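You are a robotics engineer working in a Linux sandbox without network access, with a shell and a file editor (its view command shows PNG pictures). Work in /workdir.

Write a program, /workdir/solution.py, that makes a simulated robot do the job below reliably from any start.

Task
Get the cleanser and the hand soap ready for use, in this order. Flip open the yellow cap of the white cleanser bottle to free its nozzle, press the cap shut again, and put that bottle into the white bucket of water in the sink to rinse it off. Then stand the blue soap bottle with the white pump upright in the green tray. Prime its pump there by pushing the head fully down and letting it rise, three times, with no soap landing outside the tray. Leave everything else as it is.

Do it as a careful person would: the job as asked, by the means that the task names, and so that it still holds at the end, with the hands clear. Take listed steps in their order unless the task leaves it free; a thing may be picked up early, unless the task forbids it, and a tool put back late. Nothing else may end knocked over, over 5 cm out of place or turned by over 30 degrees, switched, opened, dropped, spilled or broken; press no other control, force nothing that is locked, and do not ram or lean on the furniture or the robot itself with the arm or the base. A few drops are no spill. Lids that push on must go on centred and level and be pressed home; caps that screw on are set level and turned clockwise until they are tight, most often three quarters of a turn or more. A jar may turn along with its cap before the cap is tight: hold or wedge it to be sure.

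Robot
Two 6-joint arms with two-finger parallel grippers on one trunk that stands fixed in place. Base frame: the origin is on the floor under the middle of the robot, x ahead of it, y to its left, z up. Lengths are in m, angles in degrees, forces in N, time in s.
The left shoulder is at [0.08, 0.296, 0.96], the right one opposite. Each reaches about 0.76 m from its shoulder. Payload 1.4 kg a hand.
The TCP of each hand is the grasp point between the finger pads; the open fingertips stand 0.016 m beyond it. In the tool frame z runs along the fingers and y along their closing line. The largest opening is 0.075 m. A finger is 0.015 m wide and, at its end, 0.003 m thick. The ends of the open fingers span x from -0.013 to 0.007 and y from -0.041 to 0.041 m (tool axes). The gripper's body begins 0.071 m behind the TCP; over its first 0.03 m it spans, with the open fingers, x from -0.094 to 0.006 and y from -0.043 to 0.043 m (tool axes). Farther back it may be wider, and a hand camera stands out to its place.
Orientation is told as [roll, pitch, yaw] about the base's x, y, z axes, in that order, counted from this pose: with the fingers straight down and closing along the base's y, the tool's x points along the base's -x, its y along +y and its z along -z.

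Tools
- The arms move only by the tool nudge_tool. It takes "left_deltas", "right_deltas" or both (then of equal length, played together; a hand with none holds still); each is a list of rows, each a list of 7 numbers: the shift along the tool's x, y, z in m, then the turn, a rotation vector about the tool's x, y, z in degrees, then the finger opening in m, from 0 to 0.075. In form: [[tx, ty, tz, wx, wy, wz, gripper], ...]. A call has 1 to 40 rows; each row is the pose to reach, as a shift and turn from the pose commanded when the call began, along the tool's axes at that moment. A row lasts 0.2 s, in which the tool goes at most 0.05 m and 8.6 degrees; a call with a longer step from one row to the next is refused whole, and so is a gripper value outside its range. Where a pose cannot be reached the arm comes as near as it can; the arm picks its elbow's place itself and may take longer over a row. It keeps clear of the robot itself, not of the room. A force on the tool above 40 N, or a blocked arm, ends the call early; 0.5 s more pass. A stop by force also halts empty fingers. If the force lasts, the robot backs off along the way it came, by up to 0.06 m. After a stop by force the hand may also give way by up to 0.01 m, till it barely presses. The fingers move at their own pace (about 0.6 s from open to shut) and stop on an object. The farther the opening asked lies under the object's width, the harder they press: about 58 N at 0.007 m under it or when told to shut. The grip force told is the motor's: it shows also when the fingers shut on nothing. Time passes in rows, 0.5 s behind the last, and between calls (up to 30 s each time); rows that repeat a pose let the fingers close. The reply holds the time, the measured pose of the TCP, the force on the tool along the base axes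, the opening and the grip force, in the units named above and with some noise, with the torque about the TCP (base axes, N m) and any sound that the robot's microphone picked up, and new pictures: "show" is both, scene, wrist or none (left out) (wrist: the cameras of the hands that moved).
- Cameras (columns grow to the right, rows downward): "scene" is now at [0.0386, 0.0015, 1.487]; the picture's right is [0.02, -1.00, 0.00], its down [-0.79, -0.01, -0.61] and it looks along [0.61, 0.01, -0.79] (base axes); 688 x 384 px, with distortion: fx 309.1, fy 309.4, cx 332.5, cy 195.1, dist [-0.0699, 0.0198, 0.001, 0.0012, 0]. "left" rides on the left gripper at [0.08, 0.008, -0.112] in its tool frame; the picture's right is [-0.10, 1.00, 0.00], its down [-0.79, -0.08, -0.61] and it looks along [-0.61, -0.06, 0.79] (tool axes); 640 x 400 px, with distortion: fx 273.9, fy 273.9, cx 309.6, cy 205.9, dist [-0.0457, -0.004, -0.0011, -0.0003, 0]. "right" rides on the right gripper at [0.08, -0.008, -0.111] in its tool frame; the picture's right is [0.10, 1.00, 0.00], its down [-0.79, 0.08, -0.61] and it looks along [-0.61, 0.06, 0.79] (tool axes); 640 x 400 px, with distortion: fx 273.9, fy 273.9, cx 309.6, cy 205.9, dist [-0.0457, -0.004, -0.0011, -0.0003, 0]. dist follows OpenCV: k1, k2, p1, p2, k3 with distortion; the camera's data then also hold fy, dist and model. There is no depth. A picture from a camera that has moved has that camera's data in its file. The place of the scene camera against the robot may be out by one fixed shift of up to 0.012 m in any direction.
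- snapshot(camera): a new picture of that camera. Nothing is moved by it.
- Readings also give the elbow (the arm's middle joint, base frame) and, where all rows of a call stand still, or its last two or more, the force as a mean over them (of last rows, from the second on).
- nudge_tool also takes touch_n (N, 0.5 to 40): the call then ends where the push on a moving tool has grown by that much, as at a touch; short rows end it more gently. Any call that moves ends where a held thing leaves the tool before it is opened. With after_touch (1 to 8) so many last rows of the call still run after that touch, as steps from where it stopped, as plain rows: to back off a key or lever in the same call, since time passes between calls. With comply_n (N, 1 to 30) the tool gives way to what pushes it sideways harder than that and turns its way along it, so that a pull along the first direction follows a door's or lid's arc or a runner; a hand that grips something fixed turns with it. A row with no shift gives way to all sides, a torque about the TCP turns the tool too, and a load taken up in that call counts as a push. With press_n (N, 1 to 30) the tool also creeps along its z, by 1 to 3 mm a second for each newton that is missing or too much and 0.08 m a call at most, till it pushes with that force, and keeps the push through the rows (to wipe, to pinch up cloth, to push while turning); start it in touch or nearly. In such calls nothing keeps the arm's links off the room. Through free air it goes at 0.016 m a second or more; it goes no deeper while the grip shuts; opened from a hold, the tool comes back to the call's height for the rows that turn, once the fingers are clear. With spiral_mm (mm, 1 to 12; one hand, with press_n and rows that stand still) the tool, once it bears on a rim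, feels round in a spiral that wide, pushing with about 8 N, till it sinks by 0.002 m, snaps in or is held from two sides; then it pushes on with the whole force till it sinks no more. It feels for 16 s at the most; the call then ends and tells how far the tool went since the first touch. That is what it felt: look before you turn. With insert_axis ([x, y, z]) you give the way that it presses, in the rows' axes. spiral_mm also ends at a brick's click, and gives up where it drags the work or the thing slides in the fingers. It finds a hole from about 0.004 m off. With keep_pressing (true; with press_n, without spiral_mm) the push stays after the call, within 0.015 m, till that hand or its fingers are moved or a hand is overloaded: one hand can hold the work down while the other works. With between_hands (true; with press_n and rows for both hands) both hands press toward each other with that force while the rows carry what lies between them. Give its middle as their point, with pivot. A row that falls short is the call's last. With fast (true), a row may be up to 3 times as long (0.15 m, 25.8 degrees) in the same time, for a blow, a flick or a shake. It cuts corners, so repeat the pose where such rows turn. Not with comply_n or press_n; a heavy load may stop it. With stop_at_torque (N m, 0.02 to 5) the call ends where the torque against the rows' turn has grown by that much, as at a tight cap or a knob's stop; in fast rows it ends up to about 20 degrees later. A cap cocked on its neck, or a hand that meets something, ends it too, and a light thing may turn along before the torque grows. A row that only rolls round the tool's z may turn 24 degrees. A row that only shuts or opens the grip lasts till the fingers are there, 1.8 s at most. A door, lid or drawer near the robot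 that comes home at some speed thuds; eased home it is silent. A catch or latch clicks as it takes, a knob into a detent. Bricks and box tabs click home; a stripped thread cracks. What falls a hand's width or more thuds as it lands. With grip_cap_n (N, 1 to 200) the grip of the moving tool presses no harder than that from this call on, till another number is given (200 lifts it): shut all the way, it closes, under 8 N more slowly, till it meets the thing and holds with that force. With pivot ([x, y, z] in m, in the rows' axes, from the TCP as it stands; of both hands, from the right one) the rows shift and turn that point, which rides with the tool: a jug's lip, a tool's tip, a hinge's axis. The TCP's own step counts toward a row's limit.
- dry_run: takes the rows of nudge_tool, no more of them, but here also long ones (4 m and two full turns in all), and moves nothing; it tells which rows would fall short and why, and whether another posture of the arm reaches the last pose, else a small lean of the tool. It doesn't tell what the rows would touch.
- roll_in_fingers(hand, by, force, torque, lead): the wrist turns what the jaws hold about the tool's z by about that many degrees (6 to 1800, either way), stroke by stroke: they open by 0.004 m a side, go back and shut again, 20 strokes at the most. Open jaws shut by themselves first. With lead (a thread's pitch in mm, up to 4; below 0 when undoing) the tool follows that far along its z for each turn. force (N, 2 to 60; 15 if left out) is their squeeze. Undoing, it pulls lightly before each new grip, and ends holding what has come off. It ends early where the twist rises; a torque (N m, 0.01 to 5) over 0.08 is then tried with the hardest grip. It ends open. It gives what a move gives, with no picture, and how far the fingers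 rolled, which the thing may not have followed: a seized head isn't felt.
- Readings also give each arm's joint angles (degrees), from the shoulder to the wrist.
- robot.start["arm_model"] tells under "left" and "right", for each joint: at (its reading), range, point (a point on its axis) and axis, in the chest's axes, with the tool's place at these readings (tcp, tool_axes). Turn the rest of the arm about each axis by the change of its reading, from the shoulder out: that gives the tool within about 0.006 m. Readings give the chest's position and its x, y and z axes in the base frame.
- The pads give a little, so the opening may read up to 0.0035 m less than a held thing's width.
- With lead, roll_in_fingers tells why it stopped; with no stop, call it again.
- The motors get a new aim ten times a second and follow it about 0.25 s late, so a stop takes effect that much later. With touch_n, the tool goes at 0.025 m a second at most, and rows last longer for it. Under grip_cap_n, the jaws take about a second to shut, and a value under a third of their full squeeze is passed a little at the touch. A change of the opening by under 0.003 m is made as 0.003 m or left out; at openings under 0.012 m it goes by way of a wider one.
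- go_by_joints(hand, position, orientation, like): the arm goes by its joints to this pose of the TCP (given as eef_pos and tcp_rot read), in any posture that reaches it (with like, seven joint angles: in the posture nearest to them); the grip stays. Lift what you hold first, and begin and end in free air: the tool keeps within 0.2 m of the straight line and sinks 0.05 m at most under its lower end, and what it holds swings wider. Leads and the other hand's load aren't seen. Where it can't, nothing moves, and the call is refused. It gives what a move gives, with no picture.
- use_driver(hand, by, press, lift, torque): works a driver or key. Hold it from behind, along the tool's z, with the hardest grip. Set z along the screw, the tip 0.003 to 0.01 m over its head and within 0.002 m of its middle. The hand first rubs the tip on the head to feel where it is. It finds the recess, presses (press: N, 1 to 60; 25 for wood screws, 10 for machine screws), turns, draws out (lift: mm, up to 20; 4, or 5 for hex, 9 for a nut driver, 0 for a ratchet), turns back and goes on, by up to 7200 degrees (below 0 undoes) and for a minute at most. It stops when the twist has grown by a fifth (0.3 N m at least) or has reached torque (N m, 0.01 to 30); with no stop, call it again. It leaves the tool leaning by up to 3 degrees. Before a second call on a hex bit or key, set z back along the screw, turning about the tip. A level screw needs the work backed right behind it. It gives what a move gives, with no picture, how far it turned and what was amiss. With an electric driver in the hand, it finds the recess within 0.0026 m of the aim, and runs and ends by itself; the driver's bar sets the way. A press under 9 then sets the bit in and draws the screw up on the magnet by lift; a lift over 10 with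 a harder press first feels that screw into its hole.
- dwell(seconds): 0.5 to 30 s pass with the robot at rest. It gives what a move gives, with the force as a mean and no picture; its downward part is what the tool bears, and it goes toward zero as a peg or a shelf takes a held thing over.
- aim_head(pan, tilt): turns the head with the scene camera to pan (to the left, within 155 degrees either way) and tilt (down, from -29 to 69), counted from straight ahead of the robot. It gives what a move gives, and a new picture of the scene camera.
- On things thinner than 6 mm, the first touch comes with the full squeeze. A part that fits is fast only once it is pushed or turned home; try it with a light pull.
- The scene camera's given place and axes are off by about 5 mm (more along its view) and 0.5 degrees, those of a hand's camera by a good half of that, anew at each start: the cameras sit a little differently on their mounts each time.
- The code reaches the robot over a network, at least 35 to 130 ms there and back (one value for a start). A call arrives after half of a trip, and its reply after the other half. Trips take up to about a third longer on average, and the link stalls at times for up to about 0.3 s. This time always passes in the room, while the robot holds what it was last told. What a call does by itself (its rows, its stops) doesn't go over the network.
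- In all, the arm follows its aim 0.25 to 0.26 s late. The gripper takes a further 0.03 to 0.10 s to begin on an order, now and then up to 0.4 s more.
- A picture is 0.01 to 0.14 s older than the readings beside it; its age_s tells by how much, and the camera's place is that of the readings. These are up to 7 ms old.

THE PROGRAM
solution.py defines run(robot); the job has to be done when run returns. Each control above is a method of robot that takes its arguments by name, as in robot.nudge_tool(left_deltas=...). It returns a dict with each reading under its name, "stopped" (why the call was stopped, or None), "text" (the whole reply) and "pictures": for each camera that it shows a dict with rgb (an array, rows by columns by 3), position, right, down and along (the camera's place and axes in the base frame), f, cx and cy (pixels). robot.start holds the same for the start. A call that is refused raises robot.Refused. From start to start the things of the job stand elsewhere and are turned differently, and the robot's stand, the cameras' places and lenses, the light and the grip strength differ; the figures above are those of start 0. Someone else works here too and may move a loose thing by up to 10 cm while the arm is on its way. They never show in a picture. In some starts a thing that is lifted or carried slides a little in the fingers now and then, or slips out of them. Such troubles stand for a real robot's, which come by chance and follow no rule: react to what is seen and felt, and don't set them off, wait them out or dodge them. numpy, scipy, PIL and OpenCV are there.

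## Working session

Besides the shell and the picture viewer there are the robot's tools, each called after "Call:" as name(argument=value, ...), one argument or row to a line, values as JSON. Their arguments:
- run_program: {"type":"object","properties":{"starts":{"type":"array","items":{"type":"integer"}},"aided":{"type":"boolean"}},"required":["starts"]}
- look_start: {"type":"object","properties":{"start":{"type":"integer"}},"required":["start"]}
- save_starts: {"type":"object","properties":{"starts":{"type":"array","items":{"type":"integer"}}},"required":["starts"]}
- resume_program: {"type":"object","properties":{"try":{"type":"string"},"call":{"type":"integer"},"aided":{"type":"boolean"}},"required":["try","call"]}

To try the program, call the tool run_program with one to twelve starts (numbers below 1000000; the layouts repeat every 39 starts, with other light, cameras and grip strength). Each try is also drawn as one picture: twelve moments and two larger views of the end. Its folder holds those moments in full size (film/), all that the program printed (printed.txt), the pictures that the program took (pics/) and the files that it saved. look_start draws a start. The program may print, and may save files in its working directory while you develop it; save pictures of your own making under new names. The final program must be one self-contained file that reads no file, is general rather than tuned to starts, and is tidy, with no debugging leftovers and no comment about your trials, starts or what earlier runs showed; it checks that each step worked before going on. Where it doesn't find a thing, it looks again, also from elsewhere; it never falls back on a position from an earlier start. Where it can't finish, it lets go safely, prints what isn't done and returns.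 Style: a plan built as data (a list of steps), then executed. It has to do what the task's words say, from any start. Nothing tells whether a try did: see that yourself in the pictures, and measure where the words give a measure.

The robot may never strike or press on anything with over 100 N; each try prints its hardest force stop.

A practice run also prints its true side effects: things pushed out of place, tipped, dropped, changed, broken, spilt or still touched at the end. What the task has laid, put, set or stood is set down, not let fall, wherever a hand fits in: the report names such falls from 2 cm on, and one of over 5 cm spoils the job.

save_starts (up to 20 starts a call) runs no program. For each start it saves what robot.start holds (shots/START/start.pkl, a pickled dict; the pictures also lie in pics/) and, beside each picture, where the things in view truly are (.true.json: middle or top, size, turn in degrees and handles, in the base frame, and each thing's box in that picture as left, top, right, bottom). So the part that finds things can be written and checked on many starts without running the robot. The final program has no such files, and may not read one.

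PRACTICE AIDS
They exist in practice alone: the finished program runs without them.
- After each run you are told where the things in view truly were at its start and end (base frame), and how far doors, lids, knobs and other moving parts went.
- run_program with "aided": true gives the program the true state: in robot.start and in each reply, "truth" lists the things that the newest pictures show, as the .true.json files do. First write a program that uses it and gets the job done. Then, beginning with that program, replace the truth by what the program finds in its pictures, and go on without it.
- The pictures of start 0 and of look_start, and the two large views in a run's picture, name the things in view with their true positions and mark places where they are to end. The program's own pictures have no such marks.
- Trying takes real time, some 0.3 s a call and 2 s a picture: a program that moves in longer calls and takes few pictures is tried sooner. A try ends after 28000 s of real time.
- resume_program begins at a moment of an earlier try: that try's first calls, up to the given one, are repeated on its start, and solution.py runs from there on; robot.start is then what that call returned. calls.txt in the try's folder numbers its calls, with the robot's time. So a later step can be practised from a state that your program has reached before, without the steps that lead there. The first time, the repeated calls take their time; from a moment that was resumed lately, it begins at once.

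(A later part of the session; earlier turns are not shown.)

Call:
run_program(
  starts=[9,11,2,12,14,15,16,17],
  aided=true,
)

```text
start 9: the program ran to its end; ended at 219 s after 170 calls; force stops 0; side effects: none; picture: runs/030_start9/film.png
truly, at the start (base frame, m): cream cleanser flip lid middle [0.525, -0.254, 1.038], turned to -0.0 degrees (shut 0.0, open 150.0); cream cleanser middle [0.525, -0.254, 0.931], turned -14.0 degrees; bucket middle [0.653, 0.029, 0.751], turned -84.0 degrees; hand soap bottle middle [0.753, -0.259, 0.894], turned -79.0 degrees; hand soap pump middle [0.751, -0.256, 0.976], slid to -0.0 (shut 0.0, open 0.009); peg tray middle [0.462, -0.424, 0.934], turned 174.0 degrees; bucket handle middle [0.667, -0.106, 0.886], turned to -0.0 degrees (shut 0.0, open 164.0); tall plastic cup middle [0.665, -0.182, 0.695], turned -90.0 degrees; measuring cup middle [0.727, 0.362, 0.957], turned -63.0 degrees
truly, at the end (base frame, m): cream cleanser flip lid middle [0.67, 0.062, 0.836], turned to -0.0 degrees (shut 0.0, open 150.0); cream cleanser middle [0.669, 0.062, 0.729], turned 63.0 degrees; bucket middle [0.653, 0.029, 0.751], turned -84.0 degrees; hand soap bottle middle [0.469, -0.438, 0.984], turned -32.0 degrees; peg tray top [0.462, -0.424, 0.918], turned 174.0 degrees; hand soap pump middle [0.465, -0.437, 1.066], slid to -0.0 (shut 0.0, open 0.009); peg tray middle [0.462, -0.424, 0.934], turned 174.0 degrees; soil level dial middle [0.581, -0.604, 1.024], turned to 76.0 degrees (shut 0.0, open 114.0); wash temperature dial middle [0.581, -0.712, 1.024], turned to 76.0 degrees (shut 0.0, open 114.0); washer lid middle [0.267, -0.861, 0.911], turned to -0.0 degrees (shut 0.0, open 103.0)
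truly, parts that move: cream cleanser flip lid turns from 0 (shut) to 150 (open) degrees: -0 at the start, -0 to 145.1 on the way, -0 at the end; hand soap pump slides from 0 (shut) to 9 (open) mm: -0 at the start, -0 to 9 on the way, -0 at the end; bucket handle turns from 0 (shut) to 164 (open) degrees: -0 at the start, -0 to -0 on the way, -0 at the end; soil level dial turns from 0 (shut) to 114 (open) degrees: 76 at the start, 76 to 76 on the way, 76 at the end; wash temperature dial turns from 0 (shut) to 114 (open) degrees: 76 at the start, 76 to 76 on the way, 76 at the end; washer lid turns from 0 (shut) to 103 (open) degrees: -0 at the start, -0 to -0 on the way, -0 at the end; swivel spout turns from -35 (shut) to 60 (open) degrees: 35.5 at the start, 35.5 to 35.5 on the way, 35.5 at the end; castile soap pump slides from 0 (shut) to 9 (open) mm: -0 at the start, -0 to -0 on the way, -0 at the end
All steps are done.

start 11: the program ran to its end; ended at 227 s after 179 calls; force stops 0; side effects: none; picture: runs/030_start11/film.png
truly, at the start (base frame, m): cream cleanser flip lid middle [0.651, -0.22, 1.038], turned to -0.0 degrees (shut 0.0, open 150.0); cream cleanser middle [0.651, -0.22, 0.931], turned -12.0 degrees; bucket middle [0.703, 0.079, 0.751], turned -84.0 degrees; hand soap bottle middle [0.809, -0.2, 0.894], turned 101.0 degrees; hand soap pump middle [0.81, -0.203, 0.976], slid to -0.0 (shut 0.0, open 0.009); peg tray middle [0.55, -0.365, 0.934], turned 0.0 degrees; soil level dial middle [0.631, -0.554, 1.024], turned to 76.0 degrees (shut 0.0, open 114.0)
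truly, at the end (base frame, m): cream cleanser flip lid middle [0.689, -0.014, 0.836], turned to -0.0 degrees (shut 0.0, open 150.0); cream cleanser middle [0.689, -0.013, 0.729], turned 51.0 degrees; bucket middle [0.698, 0.074, 0.751], turned -84.0 degrees; hand soap bottle middle [0.512, -0.361, 0.984], turned 140.0 degrees; hand soap pump middle [0.515, -0.362, 1.066], slid to -0.0 (shut 0.0, open 0.009); peg tray middle [0.55, -0.365, 0.934], turned 0.0 degrees; soil level dial middle [0.631, -0.554, 1.024], turned to 76.0 degrees (shut 0.0, open 114.0); washer lid middle [0.317, -0.811, 0.911], turned to -0.0 degrees (shut 0.0, open 103.0); wash temperature dial middle [0.631, -0.662, 1.024], turned to 76.0 degrees (shut 0.0, open 114.0)
truly, parts that move: cream cleanser flip lid turns from 0 (shut) to 150 (open) degrees: -0 at the start, -0 to 143.8 on the way, -0 at the end; hand soap pump slides from 0 (shut) to 9 (open) mm: -0 at the start, -0 to 9 on the way, -0 at the end; soil level dial turns from 0 (shut) to 114 (open) degrees: 76 at the start, 76 to 76 on the way, 76 at the end; wash temperature dial turns from 0 (shut) to 114 (open) degrees: 76 at the start, 76 to 76 on the way, 76 at the end; bucket handle turns from 0 (shut) to 164 (open) degrees: -0 at the start, -0 to -0 on the way, -0 at the end; washer lid turns from 0 (shut) to 103 (open) degrees: -0 at the start, -0 to -0 on the way, -0 at the end; swivel spout turns from -35 (shut) to 60 (open) degrees: 35.5 at the start, 35.5 to 35.5 on the way, 35.5 at the end; castile soap pump slides from 0 (shut) to 9 (open) mm: -0 at the start, -0 to -0 on the way, -0 at the end
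All steps are done.

start 2: the program ran to its end; ended at 254 s after 207 calls; force stops 0; side effects: none; picture: runs/030_start2/film.png
truly, at the start (base frame, m): cream cleanser flip lid middle [0.633, -0.205, 1.038], turned to -0.0 degrees (shut 0.0, open 150.0); cream cleanser middle [0.633, -0.205, 0.931], turned -26.0 degrees; bucket middle [0.653, 0.079, 0.751], turned -84.0 degrees; hand soap bottle middle [0.776, -0.218, 0.894], turned -86.0 degrees; hand soap pump middle [0.774, -0.215, 0.976], slid to -0.0 (shut 0.0, open 0.009); peg tray middle [0.546, -0.383, 0.934], turned -179.0 degrees; bucket handle middle [0.667, -0.056, 0.886], turned to -0.0 degrees (shut 0.0, open 164.0); tall plastic cup middle [0.665, -0.132, 0.695], turned -90.0 degrees; soil level dial middle [0.581, -0.554, 1.024], turned to 76.0 degrees (shut 0.0, open 114.0)
truly, at the end (base frame, m): cream cleanser flip lid middle [0.604, 0.095, 0.836], turned to -0.0 degrees (shut 0.0, open 150.0); cream cleanser middle [0.604, 0.095, 0.729], turned 13.0 degrees; bucket middle [0.653, 0.079, 0.751], turned -84.0 degrees; hand soap bottle middle [0.531, -0.386, 0.984], turned -40.0 degrees; peg tray top [0.546, -0.383, 0.918], turned -179.0 degrees; hand soap pump middle [0.528, -0.385, 1.066], slid to -0.0 (shut 0.0, open 0.009); soil level dial middle [0.581, -0.554, 1.024], turned to 76.0 degrees (shut 0.0, open 114.0); peg tray middle [0.546, -0.383, 0.934], turned -179.0 degrees; wash temperature dial middle [0.581, -0.662, 1.024], turned to 76.0 degrees (shut 0.0, open 114.0); washer lid middle [0.267, -0.811, 0.911], turned to -0.0 degrees (shut 0.0, open 103.0); washer cycle dial middle [0.577, -0.815, 1.015], turned to 0.0 degrees (shut 0.0, open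 225.0)
truly, parts that move: cream cleanser flip lid turns from 0 (shut) to 150 (open) degrees: -0 at the start, -0 to 150 on the way, -0 at the end; hand soap pump slides from 0 (shut) to 9 (open) mm: -0 at the start, -0 to 9 on the way, -0 at the end; bucket handle turns from 0 (shut) to 164 (open) degrees: -0 at the start, -0 to -0 on the way, -0 at the end; soil level dial turns from 0 (shut) to 114 (open) degrees: 76 at the start, 76 to 76 on the way, 76 at the end; outlet test button slides from 0 (shut) to 2 (open) mm: -0 at the start, -0 to -0 on the way, -0 at the end; outlet reset button slides from 0 (shut) to 2 (open) mm: -0 at the start, -0 to -0 on the way, -0 at the end; wash temperature dial turns from 0 (shut) to 114 (open) degrees: 76 at the start, 76 to 76 on the way, 76 at the end; washer lid turns from 0 (shut) to 103 (open) degrees: -0 at the start, -0 to -0 on the way, -0 at the end
All steps are done.

start 12: the program ran to its end; ended at 230 s after 177 calls; force stops 0; side effects: none; picture: runs/030_start12/film.png
truly, at the start (base frame, m): cream cleanser flip lid middle [0.584, -0.206, 1.038], turned to -0.0 degrees (shut 0.0, open 150.0); cream cleanser middle [0.584, -0.206, 0.931], turned 34.0 degrees; bucket middle [0.653, 0.079, 0.751], turned -84.0 degrees; hand soap bottle middle [0.745, -0.214, 0.894], turned 132.0 degrees; hand soap pump middle [0.748, -0.216, 0.976], slid to -0.0 (shut 0.0, open 0.009); peg tray middle [0.567, -0.376, 0.934], turned -3.0 degrees; bucket handle middle [0.667, -0.056, 0.886], turned to -0.0 degrees (shut 0.0, open 164.0); tall plastic cup middle [0.665, -0.132, 0.695], turned -90.0 degrees; soil level dial middle [0.581, -0.554, 1.024], turned to 76.0 degrees (shut 0.0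, open 114.0)
truly, at the end (base frame, m): cream cleanser flip lid middle [0.663, 0.11, 0.836], turned to -0.0 degrees (shut 0.0, open 150.0); cream cleanser middle [0.663, 0.11, 0.729], turned 58.0 degrees; bucket middle [0.653, 0.079, 0.751], turned -84.0 degrees; hand soap bottle middle [0.52, -0.377, 0.984], turned 142.0 degrees; hand soap pump middle [0.523, -0.379, 1.066], slid to -0.0 (shut 0.0, open 0.009); soil level dial middle [0.581, -0.554, 1.024], turned to 76.0 degrees (shut 0.0, open 114.0); peg tray middle [0.567, -0.376, 0.934], turned -3.0 degrees; wash temperature dial middle [0.581, -0.662, 1.024], turned to 76.0 degrees (shut 0.0, open 114.0); washer lid middle [0.267, -0.811, 0.911], turned to -0.0 degrees (shut 0.0, open 103.0); washer cycle dial middle [0.577, -0.815, 1.015], turned to 0.0 degrees (shut 0.0, open 225.0)
truly, parts that move: cream cleanser flip lid turns from 0 (shut) to 150 (open) degrees: -0 at the start, -0 to 147.8 on the way, -0 at the end; hand soap pump slides from 0 (shut) to 9 (open) mm: -0 at the start, -0 to 9 on the way, -0 at the end; bucket handle turns from 0 (shut) to 164 (open) degrees: -0 at the start, -0 to -0 on the way, -0 at the end; soil level dial turns from 0 (shut) to 114 (open) degrees: 76 at the start, 76 to 76 on the way, 76 at the end; outlet test button slides from 0 (shut) to 2 (open) mm: -0 at the start, -0 to -0 on the way, -0 at the end; outlet reset button slides from 0 (shut) to 2 (open) mm: -0 at the start, -0 to -0 on the way, -0 at the end; wash temperature dial turns from 0 (shut) to 114 (open) degrees: 76 at the start, 76 to 76 on the way, 76 at the end; washer lid turns from 0 (shut) to 103 (open) degrees: -0 at the start, -0 to -0 on the way, -0 at the end
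All steps are done.

start 14: the program ran to its end; ended at 220 s after 174 calls; force stops 0; side effects: none; picture: runs/030_start14/film.png
truly, at the start (base frame, m): cream cleanser flip lid middle [0.561, -0.212, 1.038], turned to -0.0 degrees (shut 0.0, open 150.0); cream cleanser middle [0.561, -0.211, 0.931], turned 20.0 degrees; bucket middle [0.653, 0.079, 0.751], turned -84.0 degrees; hand soap bottle middle [0.761, -0.207, 0.894], turned 113.0 degrees; hand soap pump middle [0.763, -0.209, 0.976], slid to -0.0 (shut 0.0, open 0.009); peg tray middle [0.5, -0.365, 0.934], turned 0.0 degrees; bucket handle middle [0.667, -0.056, 0.886], turned to -0.0 degrees (shut 0.0, open 164.0); tall plastic cup middle [0.665, -0.132, 0.695], turned -90.0 degrees; soil level dial middle [0.581, -0.554, 1.024], turned to 76.0 degrees (shut 0.0, open 114.0)
truly, at the end (base frame, m): cream cleanser flip lid middle [0.684, 0.097, 0.836], turned to -0.0 degrees (shut 0.0, open 150.0); cream cleanser middle [0.684, 0.097, 0.729], turned 51.0 degrees; bucket middle [0.653, 0.079, 0.751], turned -84.0 degrees; hand soap bottle middle [0.473, -0.366, 0.984], turned 138.0 degrees; peg tray top [0.5, -0.365, 0.918], turned 0.0 degrees; hand soap pump middle [0.476, -0.367, 1.066], slid to -0.0 (shut 0.0, open 0.009); peg tray middle [0.5, -0.365, 0.934], turned 0.0 degrees; soil level dial middle [0.581, -0.554, 1.024], turned to 76.0 degrees (shut 0.0, open 114.0); wash temperature dial middle [0.581, -0.662, 1.024], turned to 76.0 degrees (shut 0.0, open 114.0); washer lid middle [0.267, -0.811, 0.911], turned to -0.0 degrees (shut 0.0, open 103.0)
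truly, parts that move: cream cleanser flip lid turns from 0 (shut) to 150 (open) degrees: -0 at the start, -0 to 146.4 on the way, -0 at the end; hand soap pump slides from 0 (shut) to 9 (open) mm: -0 at the start, -0 to 9 on the way, -0 at the end; bucket handle turns from 0 (shut) to 164 (open) degrees: -0 at the start, -0 to -0 on the way, -0 at the end; soil level dial turns from 0 (shut) to 114 (open) degrees: 76 at the start, 76 to 76 on the way, 76 at the end; outlet test button slides from 0 (shut) to 2 (open) mm: -0 at the start, -0 to -0 on the way, -0 at the end; outlet reset button slides from 0 (shut) to 2 (open) mm: -0 at the start, -0 to -0 on the way, -0 at the end; swivel spout turns from -35 (shut) to 60 (open) degrees: 35.5 at the start, 35.5 to 35.5 on the way, 35.5 at the end; wash temperature dial turns from 0 (shut) to 114 (open) degrees: 76 at the start, 76 to 76 on the way, 76 at the end
All steps are done.

start 15: the program ran to its end; ended at 228 s after 172 calls; force stops 0; side effects: none; picture: runs/030_start15/film.png
truly, at the start (base frame, m): cream cleanser flip lid middle [0.588, -0.206, 1.038], turned to -0.0 degrees (shut 0.0, open 150.0); cream cleanser middle [0.588, -0.206, 0.931], turned 46.0 degrees; bucket middle [0.653, 0.079, 0.751], turned -84.0 degrees; hand soap bottle middle [0.718, -0.219, 0.894], turned -117.0 degrees; hand soap pump middle [0.719, -0.216, 0.976], slid to -0.0 (shut 0.0, open 0.009); peg tray middle [0.575, -0.374, 0.934], turned 2.0 degrees; bucket handle middle [0.667, -0.056, 0.886], turned to -0.0 degrees (shut 0.0, open 164.0); tall plastic cup middle [0.665, -0.132, 0.695], turned -90.0 degrees; soil level dial middle [0.581, -0.554, 1.024], turned to 76.0 degrees (shut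 0.0, open 114.0)
truly, at the end (base frame, m): cream cleanser flip lid middle [0.675, 0.105, 0.836], turned to -0.0 degrees (shut 0.0, open 150.0); cream cleanser middle [0.674, 0.105, 0.729], turned 49.0 degrees; bucket middle [0.653, 0.079, 0.751], turned -84.0 degrees; hand soap bottle middle [0.534, -0.378, 0.984], turned 176.0 degrees; hand soap pump middle [0.537, -0.377, 1.066], slid to -0.0 (shut 0.0, open 0.009); soil level dial middle [0.581, -0.554, 1.024], turned to 76.0 degrees (shut 0.0, open 114.0); peg tray middle [0.575, -0.374, 0.934], turned 2.0 degrees; wash temperature dial middle [0.581, -0.662, 1.024], turned to 76.0 degrees (shut 0.0, open 114.0); washer lid middle [0.267, -0.811, 0.911], turned to -0.0 degrees (shut 0.0, open 103.0); washer cycle dial middle [0.577, -0.815, 1.015], turned to 0.0 degrees (shut 0.0, open 225.0)
truly, parts that move: cream cleanser flip lid turns from 0 (shut) to 150 (open) degrees: -0 at the start, -0 to 146.3 on the way, -0 at the end; hand soap pump slides from 0 (shut) to 9 (open) mm: -0 at the start, -0 to 9 on the way, -0 at the end; bucket handle turns from 0 (shut) to 164 (open) degrees: -0 at the start, -0 to -0 on the way, -0 at the end; soil level dial turns from 0 (shut) to 114 (open) degrees: 76 at the start, 76 to 76 on the way, 76 at the end; outlet test button slides from 0 (shut) to 2 (open) mm: -0 at the start, -0 to -0 on the way, -0 at the end; outlet reset button slides from 0 (shut) to 2 (open) mm: -0 at the start, -0 to -0 on the way, -0 at the end; swivel spout turns from -35 (shut) to 60 (open) degrees: 35.5 at the start, 35.5 to 35.5 on the way, 35.5 at the end; wash temperature dial turns from 0 (shut) to 114 (open) degrees: 76 at the start, 76 to 76 on the way, 76 at the end
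All steps are done.

start 16: the program ran to its end; ended at 224 s after 168 calls; force stops 0; side effects: none; picture: runs/030_start16/film.png
truly, at the start (base frame, m): cream cleanser flip lid middle [0.583, -0.217, 1.038], turned to -0.0 degrees (shut 0.0, open 150.0); cream cleanser middle [0.583, -0.217, 0.931], turned 4.0 degrees; bucket middle [0.653, 0.079, 0.751], turned -84.0 degrees; hand soap bottle middle [0.706, -0.204, 0.894], turned -158.0 degrees; hand soap pump middle [0.709, -0.202, 0.976], slid to -0.0 (shut 0.0, open 0.009); peg tray middle [0.5, -0.365, 0.934], turned 0.0 degrees; bucket handle middle [0.667, -0.056, 0.886], turned to -0.0 degrees (shut 0.0, open 164.0); tall plastic cup middle [0.665, -0.132, 0.695], turned -90.0 degrees; soil level dial middle [0.581, -0.554, 1.024], turned to 76.0 degrees (shut 0.0, open 114.0)
truly, at the end (base frame, m): cream cleanser flip lid middle [0.617, 0.081, 0.836], turned to -0.0 degrees (shut 0.0, open 150.0); cream cleanser middle [0.616, 0.081, 0.729], turned 10.0 degrees; bucket middle [0.652, 0.079, 0.751], turned -84.0 degrees; hand soap bottle middle [0.486, -0.362, 0.984], turned 164.0 degrees; peg tray top [0.5, -0.365, 0.918], turned 0.0 degrees; hand soap pump middle [0.489, -0.362, 1.066], slid to -0.0 (shut 0.0, open 0.009); peg tray middle [0.5, -0.365, 0.934], turned 0.0 degrees; soil level dial middle [0.581, -0.554, 1.024], turned to 76.0 degrees (shut 0.0, open 114.0); wash temperature dial middle [0.581, -0.662, 1.024], turned to 76.0 degrees (shut 0.0, open 114.0); washer lid middle [0.267, -0.811, 0.911], turned to -0.0 degrees (shut 0.0, open 103.0)
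truly, parts that move: cream cleanser flip lid turns from 0 (shut) to 150 (open) degrees: -0 at the start, -0 to 143.6 on the way, -0 at the end; hand soap pump slides from 0 (shut) to 9 (open) mm: -0 at the start, -0 to 9 on the way, -0 at the end; bucket handle turns from 0 (shut) to 164 (open) degrees: -0 at the start, -0 to -0 on the way, -0 at the end; soil level dial turns from 0 (shut) to 114 (open) degrees: 76 at the start, 76 to 76 on the way, 76 at the end; swivel spout turns from -35 (shut) to 60 (open) degrees: 35.5 at the start, 35.5 to 35.5 on the way, 35.5 at the end; wash temperature dial turns from 0 (shut) to 114 (open) degrees: 76 at the start, 76 to 76 on the way, 76 at the end; washer lid turns from 0 (shut) to 103 (open) degrees: -0 at the start, -0 to -0 on the way, -0 at the end; washer cycle dial turns from 0 (shut) to 225 (open) degrees: 0 at the start, 0 to 0 on the way, 0 at the end
All steps are done.

start 17: the program ran to its end; ended at 212 s after 173 calls; force stops 0; side effects: none; picture: runs/030_start17/film.png
truly, at the start (base frame, m): cream cleanser flip lid middle [0.614, -0.219, 1.038], turned to -0.0 degrees (shut 0.0, open 150.0); cream cleanser middle [0.614, -0.219, 0.931], turned -11.0 degrees; bucket middle [0.653, 0.079, 0.751], turned -84.0 degrees; hand soap bottle middle [0.759, -0.203, 0.894], turned -7.0 degrees; hand soap pump middle [0.756, -0.204, 0.976], slid to -0.0 (shut 0.0, open 0.009); peg tray middle [0.5, -0.365, 0.934], turned 0.0 degrees; bucket handle middle [0.667, -0.056, 0.886], turned to -0.0 degrees (shut 0.0, open 164.0); tall plastic cup middle [0.665, -0.132, 0.695], turned -90.0 degrees; soil level dial middle [0.581, -0.554, 1.024], turned to 76.0 degrees (shut 0.0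, open 114.0)
truly, at the end (base frame, m): cream cleanser flip lid middle [0.622, 0.101, 0.836], turned to -0.0 degrees (shut 0.0, open 150.0); cream cleanser middle [0.622, 0.101, 0.729], turned 13.0 degrees; bucket middle [0.653, 0.079, 0.751], turned -84.0 degrees; hand soap bottle middle [0.505, -0.37, 0.984], turned -23.0 degrees; peg tray top [0.5, -0.365, 0.918], turned 0.0 degrees; hand soap pump middle [0.502, -0.37, 1.066], slid to -0.0 (shut 0.0, open 0.009); peg tray middle [0.5, -0.365, 0.934], turned 0.0 degrees; soil level dial middle [0.581, -0.554, 1.024], turned to 76.0 degrees (shut 0.0, open 114.0); wash temperature dial middle [0.581, -0.662, 1.024], turned to 76.0 degrees (shut 0.0, open 114.0); washer lid middle [0.267, -0.811, 0.911], turned to -0.0 degrees (shut 0.0, open 103.0)
truly, parts that move: cream cleanser flip lid turns from 0 (shut) to 150 (open) degrees: -0 at the start, -0 to 145.9 on the way, -0 at the end; hand soap pump slides from 0 (shut) to 9 (open) mm: -0 at the start, -0 to 9 on the way, -0 at the end; bucket handle turns from 0 (shut) to 164 (open) degrees: -0 at the start, -0 to -0 on the way, -0 at the end; soil level dial turns from 0 (shut) to 114 (open) degrees: 76 at the start, 76 to 76 on the way, 76 at the end; outlet test button slides from 0 (shut) to 2 (open) mm: -0 at the start, -0 to -0 on the way, -0 at the end; swivel spout turns from -35 (shut) to 60 (open) degrees: 35.5 at the start, 35.5 to 35.5 on the way, 35.5 at the end; wash temperature dial turns from 0 (shut) to 114 (open) degrees: 76 at the start, 76 to 76 on the way, 76 at the end; washer lid turns from 0 (shut) to 103 (open) degrees: -0 at the start, -0 to -0 on the way, -0 at the end
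All steps are done.
```

```bash
cd /workdir && ls && cat build.sh && wc -l src/*.py && cat dev/show.sh && ls runs | tail -20
```

```text
__pycache__
build.sh
dev
pics
runs
shots
solution.py
src
start0
tab.py
tab2.py
#!/bin/bash
cd /workdir; cat src/*.py "$@" dev/proxy.py > solution.py; python3 -m py_compile solution.py
  142 src/a_geom.py
  480 src/b_see.py
  171 src/c_arm.py
  125 src/d_room.py
  533 src/e_job.py
   43 src/f_plan.py
 1494 total
#!/bin/bash
# usage: show.sh RUN pattern [starts...]
r=$1; pat=$2; shift 2
for d in $( [ $# -gt 0 ] && for s in "$@"; do echo /workdir/runs/${r}_start$s; done || ls -d /workdir/runs/${r}_* ); do echo "== $(basename $d)"; grep -E "$pat" $d/dev.txt | grep -v "^Not done" | tr -s ' ' | cut -c1-175; done
025_start5
025_start6
025_start7
025_start75
025_start8
026_start49
027_start49
028_start19
028_start38
028_start49
028_start9
029_start9
030_start11
030_start12
030_start14
030_start15
030_start16
030_start17
030_start2
030_start9
```

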